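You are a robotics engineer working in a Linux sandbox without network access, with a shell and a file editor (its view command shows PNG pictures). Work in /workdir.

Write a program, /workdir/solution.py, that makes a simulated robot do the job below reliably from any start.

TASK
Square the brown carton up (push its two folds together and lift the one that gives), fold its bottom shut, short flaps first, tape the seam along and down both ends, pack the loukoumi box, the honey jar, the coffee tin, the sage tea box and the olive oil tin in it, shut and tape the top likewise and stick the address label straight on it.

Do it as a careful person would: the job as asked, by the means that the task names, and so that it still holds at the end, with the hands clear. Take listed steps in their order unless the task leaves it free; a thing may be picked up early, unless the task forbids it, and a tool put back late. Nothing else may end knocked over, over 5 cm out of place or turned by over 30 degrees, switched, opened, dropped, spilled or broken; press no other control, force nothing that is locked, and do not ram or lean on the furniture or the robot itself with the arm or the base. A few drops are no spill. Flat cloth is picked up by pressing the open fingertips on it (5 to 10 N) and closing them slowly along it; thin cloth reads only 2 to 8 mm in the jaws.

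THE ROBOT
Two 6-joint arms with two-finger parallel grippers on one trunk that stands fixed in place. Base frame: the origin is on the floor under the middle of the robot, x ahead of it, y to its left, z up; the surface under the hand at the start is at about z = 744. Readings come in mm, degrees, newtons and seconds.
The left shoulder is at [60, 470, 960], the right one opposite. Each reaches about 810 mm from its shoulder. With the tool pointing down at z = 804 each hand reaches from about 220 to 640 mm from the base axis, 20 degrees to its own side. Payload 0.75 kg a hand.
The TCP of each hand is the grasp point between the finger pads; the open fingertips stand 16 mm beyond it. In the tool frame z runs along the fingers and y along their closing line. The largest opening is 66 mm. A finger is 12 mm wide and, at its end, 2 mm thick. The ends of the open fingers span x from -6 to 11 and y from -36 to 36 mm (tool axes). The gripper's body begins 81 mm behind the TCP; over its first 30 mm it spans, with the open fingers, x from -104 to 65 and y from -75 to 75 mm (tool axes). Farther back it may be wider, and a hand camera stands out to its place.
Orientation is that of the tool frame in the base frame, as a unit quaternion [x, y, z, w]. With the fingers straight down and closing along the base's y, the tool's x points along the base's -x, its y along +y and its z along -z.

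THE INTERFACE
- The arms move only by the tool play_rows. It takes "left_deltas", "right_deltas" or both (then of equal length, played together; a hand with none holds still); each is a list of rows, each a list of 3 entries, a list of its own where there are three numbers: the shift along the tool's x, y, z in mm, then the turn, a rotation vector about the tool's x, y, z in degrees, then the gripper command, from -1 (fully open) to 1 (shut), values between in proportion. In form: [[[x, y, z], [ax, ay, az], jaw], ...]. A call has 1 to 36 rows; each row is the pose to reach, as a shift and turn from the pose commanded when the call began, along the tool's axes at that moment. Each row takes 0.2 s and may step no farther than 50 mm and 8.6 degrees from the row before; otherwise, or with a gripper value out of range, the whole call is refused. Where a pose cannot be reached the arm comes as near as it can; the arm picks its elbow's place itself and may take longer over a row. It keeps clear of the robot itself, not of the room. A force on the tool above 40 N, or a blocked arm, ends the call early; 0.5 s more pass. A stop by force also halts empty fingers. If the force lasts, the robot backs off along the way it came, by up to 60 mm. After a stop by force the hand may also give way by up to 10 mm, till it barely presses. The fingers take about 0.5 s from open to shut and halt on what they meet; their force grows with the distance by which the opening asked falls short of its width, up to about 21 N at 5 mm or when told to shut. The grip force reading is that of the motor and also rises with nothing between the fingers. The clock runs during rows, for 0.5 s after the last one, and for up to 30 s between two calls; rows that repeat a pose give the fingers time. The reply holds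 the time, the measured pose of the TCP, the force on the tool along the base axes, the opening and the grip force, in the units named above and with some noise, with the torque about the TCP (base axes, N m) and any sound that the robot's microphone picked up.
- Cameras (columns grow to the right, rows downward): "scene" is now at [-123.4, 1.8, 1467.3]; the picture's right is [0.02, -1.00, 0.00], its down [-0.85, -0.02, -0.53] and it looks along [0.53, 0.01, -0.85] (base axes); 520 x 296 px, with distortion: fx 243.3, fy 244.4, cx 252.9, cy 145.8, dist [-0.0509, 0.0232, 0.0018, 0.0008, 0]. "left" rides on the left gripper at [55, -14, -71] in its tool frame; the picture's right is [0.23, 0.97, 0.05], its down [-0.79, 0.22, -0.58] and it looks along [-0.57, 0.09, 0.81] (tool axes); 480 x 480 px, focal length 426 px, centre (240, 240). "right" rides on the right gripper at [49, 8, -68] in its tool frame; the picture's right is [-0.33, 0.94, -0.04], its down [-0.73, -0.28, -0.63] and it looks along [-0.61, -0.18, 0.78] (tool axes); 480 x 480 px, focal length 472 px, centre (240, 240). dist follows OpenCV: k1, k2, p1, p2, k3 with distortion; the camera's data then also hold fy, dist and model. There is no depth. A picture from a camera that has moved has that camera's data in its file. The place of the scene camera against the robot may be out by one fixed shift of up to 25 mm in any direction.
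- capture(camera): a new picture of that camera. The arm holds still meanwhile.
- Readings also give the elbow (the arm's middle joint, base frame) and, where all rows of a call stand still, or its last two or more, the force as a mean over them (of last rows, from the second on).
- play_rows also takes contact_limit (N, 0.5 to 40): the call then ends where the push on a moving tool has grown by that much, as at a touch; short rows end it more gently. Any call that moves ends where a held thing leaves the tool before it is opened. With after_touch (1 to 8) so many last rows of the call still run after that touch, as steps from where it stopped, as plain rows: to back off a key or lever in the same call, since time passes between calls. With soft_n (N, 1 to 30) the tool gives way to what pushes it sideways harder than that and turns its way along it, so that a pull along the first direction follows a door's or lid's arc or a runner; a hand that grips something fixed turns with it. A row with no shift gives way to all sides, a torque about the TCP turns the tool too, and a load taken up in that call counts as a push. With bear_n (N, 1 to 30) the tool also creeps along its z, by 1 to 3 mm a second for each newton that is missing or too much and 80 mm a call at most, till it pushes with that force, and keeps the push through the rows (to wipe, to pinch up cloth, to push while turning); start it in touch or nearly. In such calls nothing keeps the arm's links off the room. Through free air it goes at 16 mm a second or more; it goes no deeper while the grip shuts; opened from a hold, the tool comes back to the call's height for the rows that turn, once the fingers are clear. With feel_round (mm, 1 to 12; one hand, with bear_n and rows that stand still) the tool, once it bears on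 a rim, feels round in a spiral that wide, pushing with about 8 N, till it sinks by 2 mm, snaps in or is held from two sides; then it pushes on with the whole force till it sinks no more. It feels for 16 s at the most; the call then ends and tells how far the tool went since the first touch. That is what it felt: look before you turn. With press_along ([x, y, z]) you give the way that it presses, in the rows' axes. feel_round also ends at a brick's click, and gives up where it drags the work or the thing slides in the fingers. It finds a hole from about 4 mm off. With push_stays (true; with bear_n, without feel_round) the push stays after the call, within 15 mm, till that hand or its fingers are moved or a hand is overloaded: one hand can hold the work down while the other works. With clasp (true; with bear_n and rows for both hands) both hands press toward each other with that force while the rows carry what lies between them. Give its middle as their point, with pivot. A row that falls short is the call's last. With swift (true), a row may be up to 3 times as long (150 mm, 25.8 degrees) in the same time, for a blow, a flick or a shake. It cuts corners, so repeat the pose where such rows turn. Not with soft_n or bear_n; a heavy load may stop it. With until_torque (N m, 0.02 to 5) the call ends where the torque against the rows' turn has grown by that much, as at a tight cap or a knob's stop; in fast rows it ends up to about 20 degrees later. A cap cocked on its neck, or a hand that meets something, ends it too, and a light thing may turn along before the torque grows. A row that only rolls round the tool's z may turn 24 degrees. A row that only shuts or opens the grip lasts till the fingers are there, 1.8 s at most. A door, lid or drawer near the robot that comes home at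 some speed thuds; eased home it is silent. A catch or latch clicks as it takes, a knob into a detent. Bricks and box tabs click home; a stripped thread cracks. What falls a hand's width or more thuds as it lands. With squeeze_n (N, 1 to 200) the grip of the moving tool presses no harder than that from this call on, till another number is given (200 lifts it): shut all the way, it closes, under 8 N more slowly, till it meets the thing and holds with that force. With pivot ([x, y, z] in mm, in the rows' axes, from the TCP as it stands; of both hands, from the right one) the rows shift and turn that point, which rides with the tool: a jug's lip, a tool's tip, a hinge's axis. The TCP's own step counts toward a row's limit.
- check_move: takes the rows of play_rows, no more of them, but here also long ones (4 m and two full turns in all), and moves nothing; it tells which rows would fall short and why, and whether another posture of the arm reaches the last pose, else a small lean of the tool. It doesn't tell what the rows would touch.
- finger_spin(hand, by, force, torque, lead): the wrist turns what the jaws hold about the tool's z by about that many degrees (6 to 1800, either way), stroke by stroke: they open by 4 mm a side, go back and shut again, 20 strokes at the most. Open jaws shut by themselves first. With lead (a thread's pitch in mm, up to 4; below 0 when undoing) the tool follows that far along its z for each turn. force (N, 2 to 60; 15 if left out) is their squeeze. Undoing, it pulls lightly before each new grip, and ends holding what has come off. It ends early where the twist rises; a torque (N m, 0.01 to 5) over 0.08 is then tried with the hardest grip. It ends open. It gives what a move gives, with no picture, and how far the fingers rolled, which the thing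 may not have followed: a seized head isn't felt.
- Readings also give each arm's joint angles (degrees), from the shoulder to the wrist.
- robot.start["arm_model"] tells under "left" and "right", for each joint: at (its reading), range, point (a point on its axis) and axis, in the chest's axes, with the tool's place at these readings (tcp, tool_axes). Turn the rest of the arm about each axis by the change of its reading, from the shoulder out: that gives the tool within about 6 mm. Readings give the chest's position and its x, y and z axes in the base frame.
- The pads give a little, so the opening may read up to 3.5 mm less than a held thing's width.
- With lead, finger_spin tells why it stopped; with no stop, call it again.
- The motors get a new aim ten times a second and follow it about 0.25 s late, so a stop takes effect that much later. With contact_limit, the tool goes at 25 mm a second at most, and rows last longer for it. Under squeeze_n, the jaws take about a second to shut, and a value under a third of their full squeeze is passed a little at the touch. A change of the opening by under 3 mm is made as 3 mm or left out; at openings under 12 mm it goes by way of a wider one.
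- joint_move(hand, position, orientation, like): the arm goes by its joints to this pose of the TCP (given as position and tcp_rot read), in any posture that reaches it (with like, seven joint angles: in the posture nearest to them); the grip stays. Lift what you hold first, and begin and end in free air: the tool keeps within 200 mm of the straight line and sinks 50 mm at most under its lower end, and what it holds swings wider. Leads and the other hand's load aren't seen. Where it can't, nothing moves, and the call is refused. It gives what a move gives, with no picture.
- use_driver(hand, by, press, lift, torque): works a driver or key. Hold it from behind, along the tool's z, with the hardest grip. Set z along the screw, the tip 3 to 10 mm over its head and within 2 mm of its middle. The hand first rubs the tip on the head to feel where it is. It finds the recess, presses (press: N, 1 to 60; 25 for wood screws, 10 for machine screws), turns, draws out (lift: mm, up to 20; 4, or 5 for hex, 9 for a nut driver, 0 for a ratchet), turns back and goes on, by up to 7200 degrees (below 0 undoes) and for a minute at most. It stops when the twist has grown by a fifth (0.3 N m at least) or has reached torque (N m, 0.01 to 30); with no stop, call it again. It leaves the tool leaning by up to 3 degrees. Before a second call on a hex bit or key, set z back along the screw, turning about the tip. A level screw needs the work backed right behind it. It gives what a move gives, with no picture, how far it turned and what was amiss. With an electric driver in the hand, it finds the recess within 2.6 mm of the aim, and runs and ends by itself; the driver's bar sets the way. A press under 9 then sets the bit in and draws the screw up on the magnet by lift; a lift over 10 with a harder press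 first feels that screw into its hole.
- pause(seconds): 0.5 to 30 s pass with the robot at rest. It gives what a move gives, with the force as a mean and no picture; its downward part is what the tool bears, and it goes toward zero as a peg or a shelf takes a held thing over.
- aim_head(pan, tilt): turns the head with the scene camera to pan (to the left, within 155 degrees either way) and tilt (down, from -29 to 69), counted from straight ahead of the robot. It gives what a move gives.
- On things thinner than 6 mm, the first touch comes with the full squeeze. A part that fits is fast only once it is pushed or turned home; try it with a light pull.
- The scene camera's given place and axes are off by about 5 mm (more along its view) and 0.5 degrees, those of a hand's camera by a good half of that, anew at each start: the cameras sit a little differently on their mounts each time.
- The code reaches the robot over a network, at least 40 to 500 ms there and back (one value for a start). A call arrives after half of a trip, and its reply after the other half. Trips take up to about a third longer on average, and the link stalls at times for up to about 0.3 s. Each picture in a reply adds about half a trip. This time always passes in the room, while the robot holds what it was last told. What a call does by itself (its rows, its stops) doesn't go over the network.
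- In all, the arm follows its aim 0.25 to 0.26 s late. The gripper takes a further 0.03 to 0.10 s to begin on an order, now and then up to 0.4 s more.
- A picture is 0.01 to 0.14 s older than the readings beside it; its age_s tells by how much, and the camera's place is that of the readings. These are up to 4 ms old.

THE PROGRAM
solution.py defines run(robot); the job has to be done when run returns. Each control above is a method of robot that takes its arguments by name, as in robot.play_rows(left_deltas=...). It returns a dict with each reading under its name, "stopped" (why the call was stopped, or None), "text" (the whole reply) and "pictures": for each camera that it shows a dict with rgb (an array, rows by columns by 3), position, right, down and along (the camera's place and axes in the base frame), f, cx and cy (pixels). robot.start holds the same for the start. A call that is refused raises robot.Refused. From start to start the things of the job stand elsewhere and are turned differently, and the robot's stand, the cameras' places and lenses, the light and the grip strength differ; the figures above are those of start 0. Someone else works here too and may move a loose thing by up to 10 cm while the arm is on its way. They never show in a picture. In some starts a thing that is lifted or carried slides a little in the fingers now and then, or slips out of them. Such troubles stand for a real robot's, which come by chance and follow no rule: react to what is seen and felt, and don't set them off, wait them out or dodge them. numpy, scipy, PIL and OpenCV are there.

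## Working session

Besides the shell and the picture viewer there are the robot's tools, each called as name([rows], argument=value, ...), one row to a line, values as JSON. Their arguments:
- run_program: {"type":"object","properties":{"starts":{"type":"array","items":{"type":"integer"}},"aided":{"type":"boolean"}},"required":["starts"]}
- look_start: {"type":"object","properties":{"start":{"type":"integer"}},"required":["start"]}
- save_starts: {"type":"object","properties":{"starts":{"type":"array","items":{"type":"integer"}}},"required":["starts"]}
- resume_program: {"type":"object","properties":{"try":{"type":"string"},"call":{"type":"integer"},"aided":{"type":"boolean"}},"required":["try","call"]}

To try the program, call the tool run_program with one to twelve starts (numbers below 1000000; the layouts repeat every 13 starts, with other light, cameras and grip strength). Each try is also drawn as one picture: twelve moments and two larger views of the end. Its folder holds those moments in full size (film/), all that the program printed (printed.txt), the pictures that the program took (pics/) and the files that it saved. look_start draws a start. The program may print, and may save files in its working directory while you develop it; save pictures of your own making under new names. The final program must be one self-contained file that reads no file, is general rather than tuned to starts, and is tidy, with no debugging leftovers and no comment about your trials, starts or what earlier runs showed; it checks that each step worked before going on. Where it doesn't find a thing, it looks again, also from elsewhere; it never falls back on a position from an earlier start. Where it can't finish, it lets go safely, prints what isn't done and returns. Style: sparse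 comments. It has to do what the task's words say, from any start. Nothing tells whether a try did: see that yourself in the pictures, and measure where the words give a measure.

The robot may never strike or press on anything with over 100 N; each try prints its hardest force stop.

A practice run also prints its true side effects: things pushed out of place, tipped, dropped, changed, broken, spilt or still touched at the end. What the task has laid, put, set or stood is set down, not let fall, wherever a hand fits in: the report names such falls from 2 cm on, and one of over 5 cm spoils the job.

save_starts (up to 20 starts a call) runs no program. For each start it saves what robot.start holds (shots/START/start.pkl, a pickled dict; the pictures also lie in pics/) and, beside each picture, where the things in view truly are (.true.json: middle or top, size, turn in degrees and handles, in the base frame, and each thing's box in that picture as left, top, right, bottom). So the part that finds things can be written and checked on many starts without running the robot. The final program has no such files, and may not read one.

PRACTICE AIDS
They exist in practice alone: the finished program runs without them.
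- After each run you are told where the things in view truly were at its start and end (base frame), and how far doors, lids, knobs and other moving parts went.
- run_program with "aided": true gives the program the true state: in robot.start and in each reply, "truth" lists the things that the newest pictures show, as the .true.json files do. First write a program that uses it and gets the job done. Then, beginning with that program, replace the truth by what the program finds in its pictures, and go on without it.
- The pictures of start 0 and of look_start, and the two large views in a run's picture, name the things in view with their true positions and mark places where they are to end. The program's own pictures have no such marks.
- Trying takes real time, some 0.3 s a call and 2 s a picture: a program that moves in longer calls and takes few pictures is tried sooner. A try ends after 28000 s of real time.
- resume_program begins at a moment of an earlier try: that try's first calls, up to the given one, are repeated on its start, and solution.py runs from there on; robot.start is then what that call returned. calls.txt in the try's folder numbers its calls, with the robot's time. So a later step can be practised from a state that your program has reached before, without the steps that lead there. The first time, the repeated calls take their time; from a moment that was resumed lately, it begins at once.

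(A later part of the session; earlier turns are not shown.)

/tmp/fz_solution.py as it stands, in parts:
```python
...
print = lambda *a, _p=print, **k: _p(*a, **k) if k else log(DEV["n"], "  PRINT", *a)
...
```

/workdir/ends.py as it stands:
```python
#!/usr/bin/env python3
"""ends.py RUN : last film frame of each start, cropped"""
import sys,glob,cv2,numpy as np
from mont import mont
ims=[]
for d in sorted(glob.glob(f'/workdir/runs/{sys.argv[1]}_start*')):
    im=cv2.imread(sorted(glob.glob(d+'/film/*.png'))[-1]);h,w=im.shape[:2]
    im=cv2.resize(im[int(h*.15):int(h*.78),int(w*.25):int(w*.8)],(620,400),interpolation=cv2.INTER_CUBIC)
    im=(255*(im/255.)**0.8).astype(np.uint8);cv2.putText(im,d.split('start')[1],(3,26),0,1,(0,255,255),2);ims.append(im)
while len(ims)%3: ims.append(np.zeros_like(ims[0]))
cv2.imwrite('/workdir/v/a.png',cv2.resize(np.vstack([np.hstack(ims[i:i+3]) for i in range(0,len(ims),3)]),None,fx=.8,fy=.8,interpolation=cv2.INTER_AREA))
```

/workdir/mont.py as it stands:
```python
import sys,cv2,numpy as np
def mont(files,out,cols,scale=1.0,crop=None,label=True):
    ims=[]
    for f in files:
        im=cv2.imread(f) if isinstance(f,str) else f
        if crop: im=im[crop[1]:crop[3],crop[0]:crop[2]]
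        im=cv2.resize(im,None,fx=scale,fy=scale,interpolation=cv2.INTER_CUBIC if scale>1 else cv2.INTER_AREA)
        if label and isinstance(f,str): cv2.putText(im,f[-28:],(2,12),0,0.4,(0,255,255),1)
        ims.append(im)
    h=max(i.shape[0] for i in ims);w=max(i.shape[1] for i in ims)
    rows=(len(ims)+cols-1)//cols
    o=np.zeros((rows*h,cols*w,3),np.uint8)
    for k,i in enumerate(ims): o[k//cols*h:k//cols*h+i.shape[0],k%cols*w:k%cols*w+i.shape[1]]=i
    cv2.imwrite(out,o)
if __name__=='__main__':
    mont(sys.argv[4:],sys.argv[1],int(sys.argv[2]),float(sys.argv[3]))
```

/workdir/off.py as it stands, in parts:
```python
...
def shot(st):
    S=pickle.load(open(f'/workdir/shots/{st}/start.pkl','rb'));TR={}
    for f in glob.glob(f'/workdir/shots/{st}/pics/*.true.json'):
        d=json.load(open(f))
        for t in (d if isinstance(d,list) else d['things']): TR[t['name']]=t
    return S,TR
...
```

```bash
cd /workdir && cat src/sight.py && cat t4.py && cat pp.py && cat refit.py
```

```text
# ---------------------------------------------------------------- looking

# Postures from which the hands see the table with their joints spread widely.
SURVEY = {"left": [(-11, -29, 129, 15, 68, -82), (2, 7, 119, 52, 76, -38), (-6, 1, 123, -103, -26, -7),
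                   (37, 40, 75, -88, -20, -14), (57, -41, 154, -65, 44, -9), (44, 5, 96, -39, 48, -19),
                   (53, 0, 93, -41, 81, -78), (49, 7, 119, 8, -20, -158), (69, 53, 45, -49, 97, -160),
                   (74, 40, 69, -91, 80, -22), (64, 32, 73, -10, 58, 75), (15, 1, 93, 44, 82, 77)],
          "right": [(-41, 10, 128, 45, 94, -19), (3, -6, 115, -26, 56, -117), (30, 34, 55, 7, 65, -114),
                    (69, 51, 48, -64, 101, -157), (52, -8, 97, -40, 86, -74), (48, 7, 134, -62, 80, 30),
                    (37, 6, 89, 9, 50, 66), (29, -4, 142, -82, -48, 158), (-15, 1, 130, 78, 48, 135),
                    (8, -10, 102, 46, 82, 78), (-31, -1, 118, 61, 67, 33), (-18, 12, 103, 74, 87, 3)]}


def clear_of_arms(view, arms):
    """The pixels that the robot and what it holds do not cover."""
    mask = np.zeros(view.free.shape, np.uint8)
    for arm in arms:
        centres, radii, _ = arm_balls(arm, arm.true_q, arm.width)
        depth = (centres - view.p) @ view.R[:, 2]
        sizes = (radii + (5 if view.hand == arm.name else 13)) * view.focal[0] / np.maximum(depth, 1)
        for u, size in zip(view.project(centres)[depth > radii + 8], sizes[depth > radii + 8]):
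            cv2.circle(mask, tuple(u.round().astype(int).tolist()), int(size) + 1, 1, -1)
    if not view.hand:
        cv2.fillPoly(mask, [view.project([(x, y * side, 830) for x, side in ((155, 1), (-20, -1))
                                          for y in range(-700, 701, 100)]).round().astype(np.int32)], 1)
    return mask == 0


def lid_ahead(thing, views):
    """Of a toppled jar or tin, the lid is the less red end."""
    if not thing.toppled or thing.name not in CYLINDERS:
        return thing
    ends = thing.p + (grid((0.43, -0.35), (-0.15, 0, 0.15), [0.48]) * thing.size) @ turn_z(thing.yaw).T
    red = sum(pick(v.free, v.project(ends)).min() * pick(v.tones[..., 0], v.project(ends)) for v in views)
    return thing.at(thing.p, thing.yaw + 180 * (red[:3].sum() > red[3:].sum()))


class Sight(Planner):
    def __init__(self, robot):
        super().__init__(robot)
        self.cameras = self.carton = self.gun = self.gun_home = self.label = None
        self.tints, self.things, self.moved, self.clutter = {}, {}, set(), np.zeros((0, 2))
        self.sights, self.guesses = [], []

    def look(self, arm=None):
        view = super().look(arm)
        if self.cameras:
            self.cameras.place([view])
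            balance(view, *self.tints[view.hand])
        view.free = clear_of_arms(view, self.arms)
        return view

    def tour(self):
        self.table = 744.0
        self.room = {"low": [Box((500, 0, 770), np.eye(3), (900, 2400, 160))],
                     "far": [Box((850, 0, 880), np.eye(3), (420, 2400, 270))]}
        for arm in self.arms:
            self.park(arm, jaw=OPEN)
        self.call("aim_head", pan=-9, tilt=50)
        views = []
        for arm in self.arms:
            for q in SURVEY[arm.name]:
                self.travel(arm, vec(*q))
                views.append(self.look(arm))
            self.park(arm)
        return views + [self.look()]

    def survey(self):
        views = self.tour()
        found = adjust(views[:-1], feature_tracks(views[:-1]))
        expect(found, "the hand cameras show too little to calibrate the arms")
        self.cameras = Cameras(*found)
        self.cameras.place(views)
        self.take_stock(views)
        for arm in self.arms:
            arm.trim = self.cameras.x[self.cameras.columns(arm.name)]
            self.jump(arm, arm.aim.p, arm.aim.R, arm.solve(arm.aim.p, arm.aim.R, arm.aim_q))

    def take_stock(self, views):
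        """Finds the table's colour and all things, and trues the cameras on them."""
        middle = grid(range(330, 720, 8), range(-620, 380, 8), [self.table])
        self.tints = {hand: table_tint([v for v in views if v.hand == hand], middle) for hand in (*SIDE, None)}
        for v in views:
            balance(v, *self.tints[v.hand])
        flat = find(carton_model(Carton((400, -150, self.table + BOARD), turn_z(-90), 2.7), 0.1, height=10), views[::2],
                    range(-160, 200, 20), range(-140, 160, 20), range(-40, 41, 8), reaches=(35, 25, 18, 12, 8, 5))
        fit([flat], views, (30, 20, 12, 8), self.cameras)
        expect(flat.match > 0.3, "the carton is not to be seen")
        self.table = flat.carton(flat.x).p[2] - BOARD
        models, missing = [], THINGS
        for _ in range(2):
            rest = without(views, flat.shape(flat.x))
            found = {name: self.search(name, rest) for name in missing}
            models += [m for m in found.values() if m.match > 0.35]
            missing = [name for name, m in found.items() if m not in models]
            if found:
                fit([flat, *models], views, (8, 5, 4, 3), self.cameras)
        self.carton = flat.carton(flat.x)
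        self.table = self.carton.p[2] - BOARD
        leaflet = find(leaflet_model(self.table), rest, range(560, 1060, 20), range(-500, 200, 20), range(-24, 25, 12),
                       reaches=(80, 60, 45, 30, 18, 12, 8))
        R = turn_z(leaflet.x[2]) @ turn_y(29)
        self.room = {"leaflet": [Box(vec(*leaflet.x[:2], self.table) + R @ vec(60, 0, 151), R, (140, 450, 320))]}
        for m in models:
            self.note(m.thing(m.x))
        self.map_table(views)
        return flat, leaflet, models  # DEV

    def search(self, name, views, fallen=False):
        """Looks for a thing wherever such a thing may be; with fallen, also for it lying on another side."""
        def model(size, toppled=0):
            thing = Thing(name, (0, 0, self.table + (75.5 if name == LABEL else size[2] / 2)), 0, size, toppled)
            return thing_model(thing, 0.001 if name in self.things else 0.06)

        if name == LABEL:
            return find(model((76, 114, 0.2)), views, range(350, 800, 10), range(-120, 400, 10), range(-135, -44, 15))
        if name == GUN:
            area = views, range(230, 780, 16), range(-780, -330, 16), range(-84, 109, 12)
            if fallen:
                rest = without(views, box_parts(self.room["leaflet"]))
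                area = rest, range(182, 780, 16), range(-780, -100, 16), range(-84, 265, 12)
            found = [find(model((307, 58, 98) if roll % 180 else (307, 125, 58), roll), *area, range(-60, 61, 20))
                     for roll in GUN_RESTS if fallen or not roll]
            return max(found, key=lambda m: m.match * m.hits)
        a, b, h = size = self.things[name].upright().size if name in self.things else GOODS[name][0]
        area = views, range(200, 800, 8), range(-260, 520, 8)
        found = [find(model(size), *area, spins=range(0, 180, 180 if a == b else 30))]
        if fallen and found[0].match < 0.75:
            found += [find(model(side, side[0] != a), *area, spins=range(0, 180, 30))
                      for side in ({(h, a, b), (h, b, a)} if h > a else [(a, h, b), (*sorted((b, h)), a)])]
        return max(found, key=lambda m: m.match + 0.08 * (m is found[0]))

    def note(self, thing):
        R = turn_z(thing.yaw)
        self.things[thing.name], self.room[thing.name] = thing, [thing.box()]
        if thing.name == GUN and not thing.toppled:
            self.room[GUN] = [Box(thing.p + R @ vec(*at, 0), R, size) for at, size in GUN_BLOCKS]
        if thing.name == LABEL:
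            self.room["feeder"] = [Box(thing.p + R @ vec(0, 25.5, -38.5), R, (120, 118, 74))]
        return thing

    def map_table(self, views):
        """Notes the places at which there is no table, or something unknown on it."""
        xs, ys = range(100, 1000, 10), range(-1000, 800, 10)
        places = grid(xs, ys, [self.table])
        seen = np.array([pick(v.free, v.project(places)) * (1 if v.hand else 2) for v in views])
        blue = np.array([pick(painted(v, ("table",)), v.project(places)) for v in views])
        bare = ((seen * blue).sum(0) > 0.4 * seen.sum(0) + 0.1).reshape(len(xs), -1).astype(np.uint8)
        _, parts, stats, _ = cv2.connectedComponentsWithStats(cv2.morphologyEx(bare, cv2.MORPH_OPEN, np.ones((4, 4))))
        large = 1 + np.flatnonzero(stats[1:, 4] > 0.25 * stats[1:, 4].max())
        top = cv2.fillConvexPoly(0 * bare, cv2.convexHull(cv2.findNonZero(np.isin(parts, large).astype(np.uint8))), 1)
        known = (distance(places, self.obstacles() + self.carton.boxes()) < 60).reshape(bare.shape)
        strange = cv2.morphologyEx(((bare == 0) & ~known).astype(np.uint8), cv2.MORPH_OPEN, np.ones((3, 3)))
        self.clutter = places[((top == 0) | (strange > 0)).ravel(), :2]

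    def table_at(self, p):
        return np.linalg.norm(self.clutter - p[:2], axis=1).min() - 5

    def room_at(self, p):
        return min(self.table_at(p), distance(p, self.obstacles()))

    def glance(self, target, radius):
        """Pictures from the head and from each hand that faces the target."""
        views = [self.look()]
        for arm in self.arms:
            to = (target - arm.p) @ arm.R - arm.mount[0]
            if unit(to) @ arm.mount[1][:, 2] > cosd(24 + np.degrees(np.arctan2(radius, norm(to)))):
                views.append(self.look(arm))
        return views

    def others(self, name=None):
        """The shapes of what stands on the table, but for one thing."""
        models = [thing_model(thing) for key, thing in self.things.items() if key != name and key in self.room]
        return [part for m in models for part in m.shape(m.x)]

    def see_carton(self, opening=1.5):
        c = self.carton
        flaps = [0.1 if angle > 89.5 or not c.ajar else 0.6 + abs(angle) / 12 for angle in c.head]
        model, views = carton_model(c, opening, flaps), without(self.glance(c.middle, 110), self.others())
        best = copy(model)
        fit([best], views, (26, 20, 14, 10, 7, 5, 3))
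        if best.match < 0.6:
            span = range(-140, 141, 14)
            best = max(best, find(model, views, span, span, range(-30, 31, 10)), key=lambda m: m.match)
        expect(best.match > 0.45, "the carton is not as expected")
        self.carton, self.sights, self.guesses = best.carton(best.x), views, []
        return self.carton

    def carton_states(self):
        """The states that the carton may be in once it is let go."""
        states = [c for c in (self.carton, *self.guesses) if c]
        for c in states[:1]:
            if not c.lying:
                states += [c.folded(*flaps) for flaps in ((0, 50, 0), (0, 86, 52), (52, 86, 52))]
            elif c.stand > 100:
                states += [c.flat, c.but(opening=15), c.but(opening=40), c.but({(LEFT, HEAD): 36}, 81)]
        return states

    def find_carton(self):
        """After a mishap: which of the states that the carton may be in it is in, and where."""
        found = []
        at = vec(*self.carton.middle[:2], self.table + 60)
        boxes = [Box((450, -170, self.table), np.eye(3), (440, 500, 540))]
        hands = [self.look(self.face(arm, at + vec(-70, 250 * arm.side, 330), at, boxes)) for arm in self.arms]
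        for arm in self.arms:
            self.park(arm, boxes)
        view = self.look()
        views, span = without([view, *hands], self.others()), range(-140, 141, 14)
        for c in self.carton_states():
            flaps = [8 if c.ajar and min(c.head) < 89.5 else 0.1] * 4
            model = find(carton_model(c, 0.1 + 4 * c.ajar, flaps), views, span, span, range(-40, 41, 10))
            found.append((model.match, model.carton(model.x)))
        match, carton = max(found, key=lambda f: f[0])
        expect(match > 0.45, "the carton is not as expected")
        self.carton, self.guesses = carton, []
        self.track_things(view)

    def check_carton(self):
        """Makes sure that nobody has moved the carton or put something in the hands' way."""
        c, view = self.carton, self.look()
        model = carton_model(c, 0.5, [0.1 + abs(angle) / 20 for angle in c.head])
        fit([model], without([view], self.others()), (20, 14, 10, 7, 5))
        self.debug("still", 100 * model.match, model.tries, model.x[:3])  # DEV
        stayed = model.match > 0.3 - 0.03 * self.whim and norm(model.x[:3] * [0.7, 1, 2]) < 10 + 3 * self.whim
        expect(stayed or model.tries < 40, "the carton has moved")
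        for thing in self.track_things(view):
            expect(all(norm(thing.p - arm.p) > 260 for arm in self.arms), f"the {thing.name} has moved")

    def track_things(self, view):
        """Notes the things that have been moved, and gives them."""
        views, found = without([view], carton_parts(self.carton)), []
        for name in self.things.keys() & self.room.keys():
            old = thing_model(self.things[name])
            fit([old], views, (6, 5))
            if old.match < 0.3 and old.tries > 14:
                new = self.search(name, without(views, self.others(name)))
                if new.match > 0.5 and new.hits > old.hits + 16 and 12 < norm(new.x[:2] - old.mean[:2]) < 130:
                    self.debug("lost", name, 100 * new.match, new.x[:3], self.things[name].p)  # DEV
                    found.append(self.note(new.thing(new.x)))
                    self.moved.add(name)
        return found

    def contrast(self, patch, around, weights):
        """How much a patch of the carton (in its axes) stood out in the latest pictures."""
        c, found = self.carton, [0]
        for v in self.sights:
            pixels = [v.project(c.middle + points @ c.R.T) for points in (patch, around)]
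            normal = c.R @ (np.sign(patch[0]) * (np.ptp(patch, axis=0) == 0))
            seen = [pick(v.tones @ weights, u)[pick(v.free, u) > 0.99] for u in pixels]
            facing = unit(v.p - c.middle - c.R @ patch[0]) @ normal > 0.25
            if facing and all(len(s) > 0.4 * len(u) for s, u in zip(seen, pixels)):
                found.append(np.median(seen[0]) - np.median(seen[1]))
        return max(found)

    def see_thing(self, name):
        """Where the thing is now; if it has been moved, the hands have a closer look."""
        if name in self.things.keys() - self.moved and self.in_place(name, [self.look()]):
            return self.note(self.things[name])
        self.moved.discard(name)
        return self.seek(name)

    def in_place(self, name, views, slack=8, match=0.35, least=14):
        """False only where the pictures show that it is not."""
        model = thing_model(self.things[name])
        model.spread[:3] = 8
        fit([model], without(views, carton_parts(self.carton)), (12, 8, 5))
        return model.match > match and norm((model.x - model.mean)[:2]) < slack or model.tries < least

    def check_thing(self, name):
        if not self.in_place(name, self.glance(self.things[name].p, 30), 10 + self.whim, 0.35 - 0.05 * self.whim, 24):
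            self.moved.add(self.note(self.things[name]).name)
            raise Trouble(f"the {name} has moved")

    def seek(self, name):
        boxes, views = self.carton.boxes() + [Box((500, 0, self.table), np.eye(3), (900, 2000, 160))], []
        self.room.pop(name, None)
        for arm in self.arms:
            self.park(arm, self.carton.boxes(), OPEN)
        views.append(self.look())
        for sight in ([], [(400, 250), (600, 200)], [(400, -100), (600, -100), (450, -550)]):
            for x, y in sight:
                at = vec(x, y, self.table)
                views.append(self.look(self.face(self.left if y > 0 else self.right, at + vec(-90, 0, 380), at, boxes)))
            model = self.search(name, without(views, carton_parts(self.carton) + self.others(name)), True)
            if model.match > 0.25:
                at = model.thing(model.x).p
                arm = self.left if at[1] > 0 else self.right
                for side in (-40, 40):
                    eye = at + 130 * turn_z(heading(shoulder(arm.name) - at) + side)[:, 0] + 240 * Z
                    views.append(self.look(self.face(arm, eye, at, boxes)))
                self.park(arm, boxes)
                model = self.search(name, without(views, carton_parts(self.carton)), True)
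                if model.match > 0.4:
                    return self.note(lid_ahead(model.thing(model.x), views))
        raise Trouble(f"the {name} is not to be seen")

    def confirm(self, arm, thing, slack=12):
        """By how much the thing lies off its noted place, as the hand above it sees it."""
        model = thing_model(thing)
        model.spread[:3] = 6
        model.spread[5] += 1.7 * (thing.name in GOODS)
        views = [self.look(arm), self.look()] if thing.name == GUN else [self.look(arm)]
        views = without(views, carton_parts(self.carton))
        fit([model], views, (14, 10, 6, 4, 3))
        seen = self.things[thing.name] = thing.at((*model.x[:2], thing.p[2]), model.thing(model.x).yaw)
        gone = model.match < 0.15 and model.tries > 15 and filled(views[0], model) < 0.6 / (1 + self.whim)
        if gone or max(norm(seen.p - thing.p), abs(seen.yaw - thing.yaw)) > slack + self.whim:
            self.moved.add(self.note(seen).name)
            raise Trouble(f"the {thing.name} has moved")
        return seen.p - thing.p

    def see_gun(self):
        """How the gun hangs in the jaws, but for its droop, which goes when the roller bears."""
        arm = self.right

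        def shape(x):
            p, R = hanging(*x)
            p, R = arm.p + arm.R @ p, arm.R @ R
            return gun_parts(p, R) + [p + GUN_PLATE @ R.T]

        arm.held = []
        views = [self.look(), self.look(arm)]
        views[1].free = clear_of_arms(views[1], [arm])
        usual, slid = (Model(shape, vec(0, by, 0, 0) + USUAL_HANG, [3, 5, 5, 1], "orange", "red") for by in (0, 55))
        for model in usual, slid:
            model.covered = True
            fit([model], views, (26, 20, 14, 10, 7, 5, 3, 2))
        model = usual if filled(views[1], usual) > 0.72 * filled(views[1], slid) else slid
        self.hang_gun(*hanging(*model.x[:3]))
        expect(model.match > 0.15 and model.x[1] < 30 and 15 < arm.width < 30, "the tape gun has slipped in the hand")

    def hang_gun(self, p, R):
        self.gun, self.right.held = (p, R), [(*(p + R @ ball[:3]), ball[3]) for ball in GUN_BALLS]
from refit import *
import off
g,V,ld=loader(148,244)
TR=shot(244)[1];o=np.mean([g.things[k].p-TR[k]['centre'] for k in GOODS],0);print(o,g.table)
c=Carton(vec(0,0,0),turn_z(-94)@rot(X,-90),90,{(w,e):90*(e==FOOT) for w in range(4) for e in (HEAD,FOOT)});g.carton=c.moved(vec(494+o[0],-223+o[1],g.table+52.5))
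F=sorted(glob.glob('runs/148_start244/pics/*.png'),key=lambda f:int(os.path.basename(f).split('_')[0]))[3:]
C=[int(l.split()[0]) for l in open('runs/148_start244/calls.txt') if l.split()[-1]=='capture'];P={c:int(os.path.basename(f).split('_')[0]) for c,f in zip(C,F)}
vs=[ld(P[n]) for n in (378,380,382)]
N='loukoumi box'
for use in (without(vs[:1],g.others(N)),vs):
    m=g.search(N,without(use,carton_parts(g.carton)),True);t=m.thing(m.x);print(m.match,t.p-o,t.yaw,t.size,t.toppled)
for k in ('tour','call','park','jump'): del vars(g)[k]
g.mishaps=[];g.lenience=g.whim=0
d={k:v for k,v in vars(g).items() if k not in('robot','sights')};d['sights']=[]
pickle.dump({374:pickle.dumps((d,(np.eye(3),o)))},open('runs/148_start244/states.pkl','wb'))
why()
r=Rehearsal(g,g.carton);r.note(t);old=Job.carry
def carry(s,arm,thing,plan,*a):
    print(arm.name,thing.size,plan[0][2].p,plan[0][2].R[:,2],plan[0][2].R[:,0],plan[0][-1].p,plan[0][-1].R[:,2],s.rating)
    cs,rs,l=arm_balls(arm,plan[1][2],66);dd=distance(cs,[thing.box()])-rs;print('gap',dd[l>60].min(),dd.min());old(s,arm,thing,plan,*a)
Job.carry=carry
print(tr(lambda:r.pack(N)))
"""pp.py RUN:start cols scale n... : pictures of a final run by call number (no n: list)"""
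import sys,cv2,numpy as np,os,glob,json
from mont import mont
from sheet import rundir
d=rundir(sys.argv[1]);F=sorted(glob.glob(d+'/pics/*.png'),key=lambda f:int(os.path.basename(f).split('_')[0]))[3:]
C=[l.split() for l in open(d+'/calls.txt') if l.split()[-1]=='capture'];P={int(c[0]):(f,float(c[1])) for c,f in zip(C,F)}
if sys.argv[2]=='l':
    print(*[f"{n}{f.split('_')[-1][0]}@{t:.0f}" for n,(f,t) in P.items() if int(sys.argv[3])<=n<=int(sys.argv[4])]);sys.exit()
ims=[]
for n in map(int,sys.argv[4:]):
    n=min(P,key=lambda k:abs(k-n));f=P[n][0];im=cv2.imread(f);j=json.load(open(f[:-3]+'json'));R=np.column_stack([j[k] for k in('right','down','along')])
    if 'scene' not in f: im=np.rot90(im,int(np.round(np.degrees(np.arctan2(R[2,0],-R[2,1]))/90))).copy()
    else:
        q=(np.array(eval(os.environ.get('AT','[400,-150,850]')))-j['position'])@R;u=q[:2]/q[2]*j['f']+[j['cx'],j['cy']];w=int(j['f']*float(os.environ.get('Z',0.75)))
        im=cv2.resize(cv2.getRectSubPix(im.copy(),(w,w),tuple(u)),(480,480),interpolation=cv2.INTER_CUBIC)
    im=(255*(im/255.)**0.75).astype(np.uint8);cv2.putText(im,str(n),(3,26),0,1,(0,255,255),2);ims.append(im)
mont(ims,'/workdir/v/a.png',int(sys.argv[2]),float(sys.argv[3]))
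from off import *
def loader(run,st):
    g=Job(NoRobot(st));P=rundir(f'{run}:{st}')+'/pics/'
    def ld(f,q0=None):
        d=json.load(open(f[:-3]+'json'));d['rgb']=cv2.imread(f)[:,:,::-1];h=f[:-4].split('_')[-1];arm=getattr(g,h,None)
        if arm:
            v=View(d);R=v.R@arm.mount[1].T;qs=postures(h,v.p-R@arm.mount[0],R)
            arm.q=max(qs,key=margin) if q0 is None else min(qs,key=lambda q:norm(wrap(q-q0)))
            arm.true_q=arm.q+joint_error(arm.trim,own_weight(h,arm.q))
        v=View(d,arm)
        if g.cameras: g.cameras.place([v]);balance(v,*g.tints[v.hand])
        v.free=clear_of_arms(v,g.arms)
        for a in g.arms: a.true_q=a.solve(vec(330,480*a.side,1040),DOWN)
        return v
    F=sorted(glob.glob(P+'*.png'))[3:28];Q=SURVEY['left']+SURVEY['right']+[None]
    for a in g.arms: a.true_q=a.solve(vec(330,480*a.side,1040),DOWN)
    V=[ld(f,q and vec(*q)) for f,q in zip(F,Q)];g.table=744.;g.tour=lambda:V;g.call=g.park=g.jump=lambda *a,**k:None
    try: g.survey()
    except Exception as e: print('EX',e)
    return g,V,lambda n:ld(glob.glob(P+f'{n:03d}_*.png')[0])
if __name__=='__main__':
    g,V,ld=loader(138,220);TR=shot(220)[1];print(g.table)
    for k in GOODS: print(k,g.things[k].p,g.things[k].size,TR[k]['centre'],TR[k]['size'])
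    t=g.things['coffee tin'];m=thing_model(t);ims=[im for im in (crop(v,m,200) for v in V) if im is not None][:12]
    for n in (405,428,454,478,500,522):
        v=ld(n);m=thing_model(t.at((358,28,t.p[2]),0));m.spread[:3]=6;fit([m],[v],(14,10,6,4,3));print(n,m.match,m.x);ims.append(crop(v,m,200))
    mont(ims,'v/a.png',6,1)
```

save_starts(starts=[257])

```text
shots/257: start.pkl, pics/000_scene.true.json, pics/000_right.true.json, pics/000_left.true.json
```

```bash
cd /workdir && wc -l runs/151_start257/calls.txt && python3 pp.py 151:257 l 300 900 && sed -n 340,420p runs/151_start257/calls.txt | tr '\n' ';' && cat src/job.py
```

```text
463 runs/151_start257/calls.txt
304s@806 306s@812 308r@814 316s@838 317s@838 319s@843 321r@845 334l@881 336r@888 340s@903 341s@906 342s@906 344r@912 346r@916 349s@928 351l@930 360l@952 362r@960 367s@976 368s@979 369s@980 371r@985 373r@989 376s@1000 378l@1003 386l@1021 388r@1028 391s@1040 392s@1043 393s@1044 396r@1053 398r@1057 402s@1077 403l@1077 410l@1094 412r@1101 416s@1115 417s@1118 418s@1118 420r@1124 422r@1128 425s@1140 427l@1142 438l@1167 440r@1174 444s@1190 445s@1193 446s@1193 449r@1203 451r@1207 455s@1222 457l@1224
340 903.1 s capture;341 906.0 s capture;342 906.5 s capture;343 911.7 s play_rows;344 912.0 s capture;345 915.7 s play_rows;346 916.0 s capture;347 923.0 s play_rows;348 927.3 s play_rows;349 927.6 s capture;350 929.5 s play_rows;351 929.8 s capture;352 931.8 s play_rows;353 935.0 s play_rows;354 936.6 s play_rows;355 939.6 s play_rows;356 941.0 s play_rows;357 943.8 s play_rows;358 949.9 s play_rows;359 951.8 s play_rows;360 952.1 s capture;361 959.8 s play_rows;362 960.1 s capture;363 966.3 s play_rows;364 968.1 s play_rows;365 974.2 s play_rows;366 976.2 s play_rows;367 976.5 s capture;368 979.1 s capture;369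 979.7 s capture;370 984.9 s play_rows;371 985.2 s capture;372 988.6 s play_rows;373 988.9 s capture;374 995.9 s play_rows;375 1000.1 s play_rows;376 1000.4 s capture;377 1002.3 s play_rows;378 1002.6 s capture;379 1004.7 s play_rows;380 1007.7 s play_rows;381 1009.1 s play_rows;382 1011.6 s play_rows;383 1013.0 s play_rows;384 1015.6 s play_rows;385 1021.1 s play_rows;386 1021.4 s capture;387 1027.9 s play_rows;388 1028.2 s capture;389 1033.7 s play_rows;390 1040.0 s play_rows;391 1040.3 s capture;392 1043.0 s capture;393 1043.5 s capture;394 1050.2 s play_rows;395 1052.6 s play_rows;396 1052.9 s capture;397 1056.7 s play_rows;398 1057.0 s capture;399 1065.2 s play_rows;400 1068.9 s play_rows;401 1076.3 s play_rows;402 1076.6 s capture;403 1077.1 s capture;404 1078.7 s play_rows;405 1080.0 s play_rows;406 1081.3 s play_rows;407 1086.2 s play_rows;408 1092.3 s play_rows;409 1094.1 s play_rows;410 1094.4 s capture;411 1100.6 s play_rows;412 1100.9 s capture;413 1107.1 s play_rows;414 1109.0 s play_rows;415 1114.8 s play_rows;416 1115.1 s capture;417 1117.8 s capture;418 1118.4 s capture;419 1124.0 s play_rows;420 1124.3 s capture;

class Job(Labelling):
    def attempt(self, step, *args, tries=6):
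        """Does the step, anew after a mishap.

        Where it finds no room, the hands may pass closer to things; where a mishap recurs, they take other paths."""
        mishaps = self.mishaps = []
        self.lenience = self.whim = 0
        while True:
            try:
                if mishaps:
                    self.let_go()
                    self.find_carton()
                return step(*args)
            except Trouble as why:
                mishaps.append(re.sub(r"\d", "", str(why)))
                if len(mishaps) == tries:
                    raise
                print(f"Once more, as {why}.")
                self.lenience += 3 * mishaps[-1].startswith("there is no")
                self.whim += 2 * (mishaps[-1] in mishaps[:-1] and "slipped" not in mishaps[-1])

    def let_go(self):
        """Puts back what the hands hold, but for the label, and takes them out of the way."""
        boxes = [box for c in self.carton_states() for box in c.boxes()]
        for arm in self.arms:
            if arm.load and arm.width > 2:
                self.withdraw(arm, boxes)
                self.put_gun_back()
            arm.load, arm.push_at, arm.held = 0.0, np.zeros(3), label_balls(self.label if arm is self.left else None)
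            if not arm.held:
                self.jaws(arm, jaw_for(arm.width + 12), squeeze_n=200)
            self.withdraw(arm, boxes)
        self.gun = None
        for arm in self.arms:
            self.park(arm, boxes, None if arm.held else OPEN)

    def find_things(self):
        self.survey()
        for name in THINGS:
            if name not in self.things:
                self.attempt(self.seek, name, tries=3)

    def best_place(self, places, steps, fair, patience=40):
        """Of these places, each with a cost, the one at which the steps can be done best."""
        found = []
        for cost, place in sorted(places, key=lambda place: place[0])[:10 * patience]:
            if len(found) >= patience or any(merit > fair - cost for merit, _ in found):
                break
            with suppress(Trouble):
                rehearsal = Rehearsal(self, self.carton)
                steps(rehearsal, place)
                found.append((rehearsal.merit - cost, place))
        expect(found, "there is no room to work on the carton")
        self.rating = max(found, key=lambda f: f[0])
        return self.rating[1]

    def free_slide(self, goal):
        """Whether the carton can be slid there without meeting anything."""
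        c = self.carton.flat
        rim = np.vstack([b.rim() for b in c.boxes()]) - c.middle
        path = np.array([c.middle + t * (goal.middle - c.middle) + rim @ turn_z(t * wrap(goal.yaw - c.yaw)).T
                         for t in np.linspace(0, 1, 5)])
        gaps = np.array([distance(path, [b]).min(1) for b in self.obstacles() if b is not PLATFORM])
        return (gaps >= np.minimum(gaps[:, :1] - 1, 15)).all() and path[-1, :, 0].min() > 165

    def place_for_squaring(self):
        c, places = self.carton.flat, []
        under_label = self.things[LABEL].box().rim() * [1, 1, 0] + c.p * Z
        for dx, dy, yaw in product(range(-140, 141, 20), range(-120, 121, 20), (c.yaw, -84, -93, -102)):
            k = c.moved(c.middle + vec(dx, dy, 0), turn_z(yaw - c.yaw))
            stretch = norm(k.p - 120 * k.R[:, 0] - shoulder("left"))
            feet = [k.p + k.R @ vec(s, -55, 0) for s in (-130, 80, 290)]
            if stretch < 740 and all(self.table_at(p) > 8 for p in feet) and self.free_slide(k):
                away = np.hypot(dx, dy) + 3 * abs(yaw - c.yaw)
                cost = 1.5 * (away > 0) + 0.015 * away + 0.05 * max(stretch - 660, 0) + 0.1 * abs(yaw + 92)
                places.append((cost + 10 * (distance(under_label, k.boxes()).min() < 6), k))

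        def steps(job, place):
            job.carton = place
            job.unfold()
            job.lock()
            if not np.allclose(place.p, c.p):
                self.plan_drag(place)

        return self.best_place(places, steps, -15.5)

    def at_best_spot(self, steps, near=(390, -160), patience=4):
        """Does the steps at the spot for the standing carton where they go best."""
        spots = []
        for x, y in product(range(340, 541, 25), range(-100, -301, -25)):
            p = vec(x, y, self.table + 30)
            room, edge = distance(p, sum(self.room.values(), [])), self.table_at(p)
            if edge > 95:
                spots.append((0.05 * norm(p[:2] - near) + 0.3 * max(180 - room, 0) + 0.15 * max(145 - edge, 0), p))
        return steps(self, self.attempt(self.best_place, spots, steps, 0, patience))

    def square_up(self):
        for _ in range(5 * (self.carton.opening < 60)):
            goal = self.place_for_squaring()
            if np.allclose(goal.p, self.carton.p):
                break
            self.drag(goal)
        if self.carton.opening < 68:
            self.unfold()
            self.lock()

    def fold(self, spot):
        if self.carton.lying:
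            self.stand_up(spot)
            self.fold_left_flap()
            self.let_go_of_flap()
        else:
            self.place(spot)
        if self.carton.head[FRONT] < 42:
            self.fold_flaps()
        expect(all(self.carton.head > vec(30, 60, 30, 60)), "the flaps are not all folded in")

    def tape(self, spot, slack):
        """The farther to the right the carton stands, the more it is turned to spare the right wrist."""
        spare = max(-175 - spot[1], 0) / 12 + self.lenience
        self.place(spot, max(slack - 3 * spare, 10), FACING - spare)
        self.lay_strip()

    def turn_over(self, spot):
        if self.carton.stand > 100:
            self.place(spot, 35)
            self.lay_over()

    def set_upright(self, spot):
        if self.carton.lying:
            self.stand_up(spot)
            self.let_go_of_flap()
        self.place(spot, 30)

    def pack_at(self, spot, name):
        self.see_carton()
        self.place(spot, 30)
        self.pack(name)

    def shut(self, spot):
        self.attempt(self.fold, spot)
        self.attempt(self.tape, spot, 30)

    def tape_other_end(self, spot):
        self.carton = self.carton.half_turned()
        self.attempt(self.tape, spot, 12)
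        self.attempt(self.turn_over, spot)

    def fill(self, spot):
        self.attempt(self.set_upright, spot)
        for name in GOODS:
            self.attempt(self.pack_at, spot, name)
        self.clasp = max(self.clasp, 11)

    def address(self, spot):
        self.attempt(self.place, spot)
        self.attempt(self.press_label, self.attempt(self.lay_label), tries=3)


class Rehearsal(Job):
    """Plans the steps without moving, to rate a place for the carton."""

    leeway = 0.0

    def __init__(self, job, carton):
        vars(self).update(vars(job), carton=carton, room=dict(job.room), things=dict(job.things), moved=set(),
                          merit=0.0, ratings={})
        self.left, self.right = self.arms = copy(job.left), copy(job.right)
        for arm in self.arms:
            self.travel(arm, arm.solve(vec(330, 480 * arm.side, 1040), DOWN))

    def attempt(self, step, *args, **how):
        return step(*args)

    def choose(self, *args, **how):
        ways, q = super().choose(*args, **how)
        self.ratings[tuple(q[0])] = self.rating[0] - 1.5
        self.merit += how.get("here", False) * self.rating[0]
        return ways, q

    def travel(self, arm, goal, boxes=(), jaw=None, pace=1.0):
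        self.merit += self.ratings.get(tuple(goal), 0)
        _, _, p, R = chain(arm.name, goal)
        way = Way(p + arm.trim[6:9], R, arm.aim.jaw if jaw is None else jaw)
        self.play({arm: [(way, goal, arm.trail, (p, R))]}, {})

    def play(self, rows, options):
        for arm, r in rows.items():
            arm.aim, arm.aim_q, arm.trail, arm.sent = r[-1]
            arm.p, arm.R, arm.width = arm.aim.p, arm.aim.R, 33 * (1 - arm.aim.jaw)

    def grasp(self, arm, name, width, *args):
        self.jaws(arm, jaw_for(width))

    def see_carton(self, *args, **how):
        return self.carton

    def see_thing(self, name):
        return self.note(self.things[name])

    def confirm(self, *args):
        return np.zeros(3)

    def see_gun(self):
        self.hang_gun(*hanging(*USUAL_HANG))

    def see_label(self, *args):
        return np.zeros(3), 0.0

    def check_carton(self, *args):
        pass

    resume = check_thing = check_strip = check_carton
    spy = check_strip  # DEV


STEPS = {"finding the things": Job.find_things,
         "squaring the carton up": lambda job: job.attempt(job.square_up),
         "shutting and taping its bottom": lambda job: job.at_best_spot(Job.shut),
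         "taping the bottom's other end": lambda job: job.at_best_spot(Job.tape_other_end),
         "packing": lambda job: job.at_best_spot(Job.fill, (420, -230), 1),
         "shutting and taping its top": lambda job: job.at_best_spot(Job.shut),
         "taping the top's other end": lambda job: job.at_best_spot(Job.tape_other_end),
         "sticking the label on straight": lambda job: job.at_best_spot(Job.address, job.carton.middle[:2])}


def run(robot):
    job, to_do = Job(robot), list(STEPS)
    try:
        while to_do:
            STEPS[to_do[0]](job)
            del to_do[0]
    except Exception as why:
        print(f"Stopped, as {why}. Not done: {', '.join(to_do)}.")
        job.label = None
    for _ in range(3):
        with suppress(Trouble):
            return job.let_go()
```

```bash
cd /workdir && python3 ends.py 151 && cp v/a.png v/ends151.png && python3 -c "
from off import *
TR=shot(257)[1]
for k,v in TR.items(): print(k,v.get('centre'),v.get('size'),v.get('turn'))"
```

```text
brown carton [498.0, -147.0, 745.0] [240.0, 101.0, 4.0] None
loukoumi box [347.0, 160.0, 761.0] [107.0, 55.0, 36.0] None
brown carton inside None [228.0, 148.0] None
honey jar [489.0, 50.0, 773.0] [54.0, 54.0, 60.0] None
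coffee tin [473.0, 127.0, 780.0] [57.0, 57.0, 74.0] None
sage tea box [418.0, 274.0, 780.0] [66.0, 45.0, 75.0] None
olive oil tin [611.0, 225.0, 780.0] [54.0, 35.0, 74.0] None
address label [663.0, 129.0, 818.0] [76.0, 114.0, 0.0] None
brown carton left bottom flap [415.0, -100.0, 752.0] None None
brown carton front bottom flap [407.0, -139.0, 745.0] None None
wind shield [416.0, 777.0, 791.0] [102.0, 4.0, 79.0] None
notched rail [400.0, 744.0, 777.0] [204.0, 4.0, 51.0] None
brown carton left wall [502.0, -107.0, 752.0] None None
slotted rack [400.0, 744.0, 753.0] [122.0, 114.0, 20.0] None
brown carton back bottom flap [393.0, -299.0, 754.0] None None
```

View /workdir/v/ends151.png

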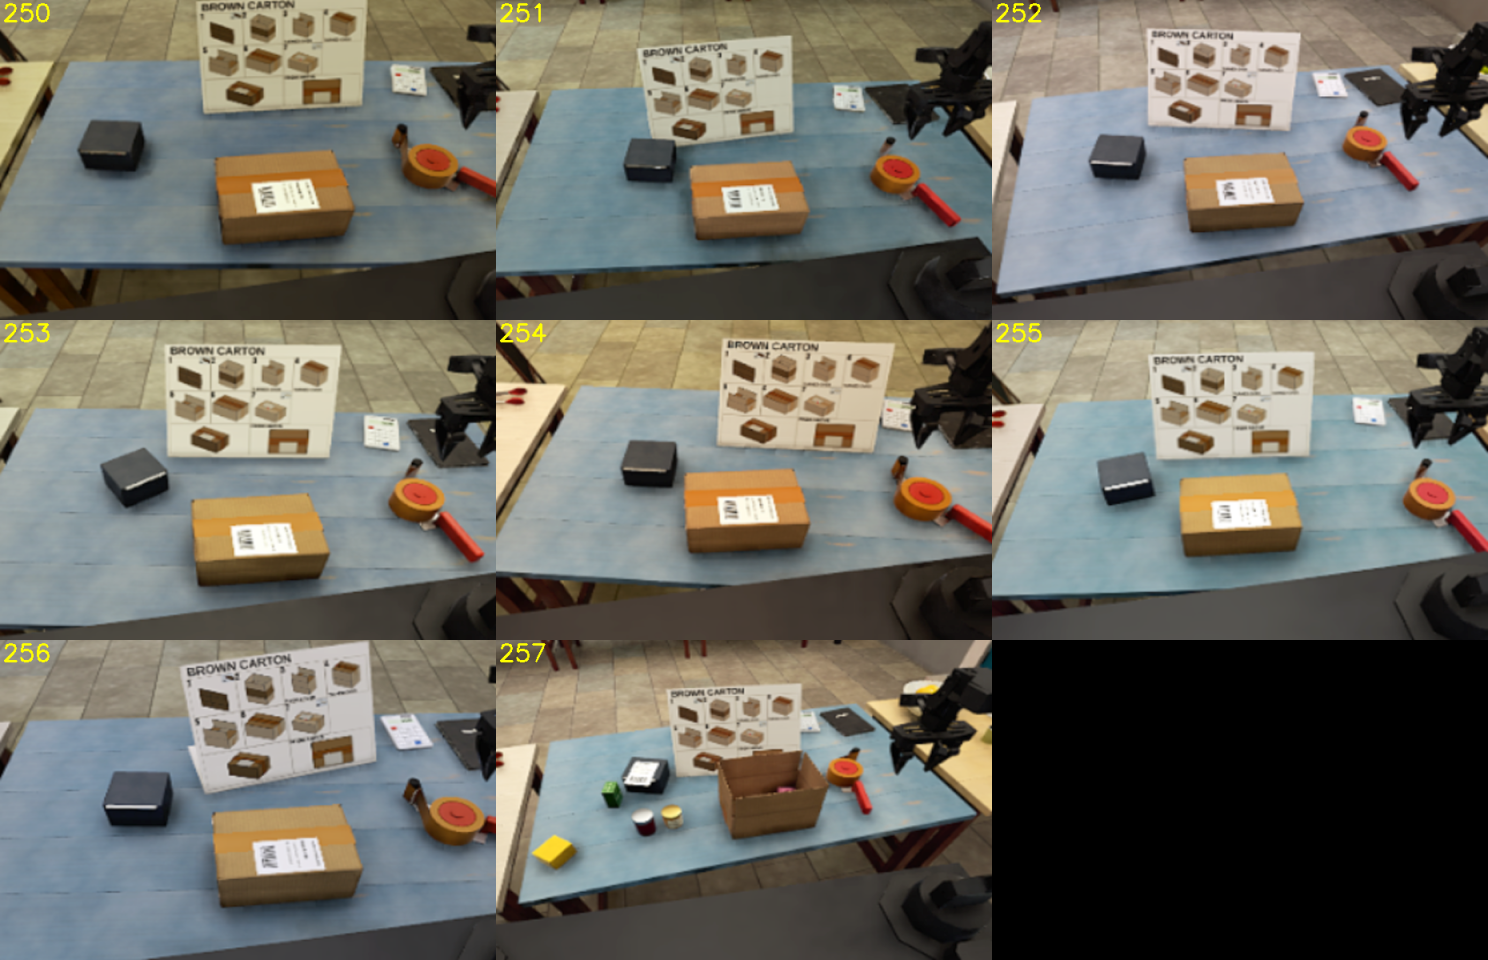

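```bash
cd /workdir && sed -n 300,342p runs/151_start257/calls.txt | tr '\n' ';' ; AT='[450,0,800]' Z=0.8 python3 pp.py 151:257 5 0.6 304 308 316 319 321 334 336 340 342 344 346 349 351 360 367
```

```text
300 795.5 s play_rows;301 796.9 s play_rows;302 799.3 s play_rows;303 805.1 s play_rows;304 805.5 s capture;305 811.4 s play_rows;306 811.7 s capture;307 813.6 s play_rows;308 813.9 s capture;309 815.9 s play_rows;310 819.2 s play_rows;311 825.8 s play_rows;312 828.7 s play_rows;313 831.9 s play_rows;314 833.5 s play_rows;315 837.6 s play_rows;316 837.9 s capture;317 838.4 s capture;318 842.5 s play_rows;319 842.7 s capture;320 844.7 s play_rows;321 845.0 s capture;322 847.0 s play_rows;323 849.8 s play_rows;324 853.6 s play_rows;325 854.6 s joint_move;326 860.3 s play_rows;327 861.3 s joint_move;328 862.7 s play_rows;329 864.2 s play_rows;330 866.7 s play_rows;331 872.6 s play_rows;332 878.7 s play_rows;333 880.5 s play_rows;334 880.8 s capture;335 887.5 s play_rows;336 887.8 s capture;337 894.0 s play_rows;338 895.8 s play_rows;339 902.8 s play_rows;340 903.1 s capture;341 906.0 s capture;342 906.5 s capture;
```

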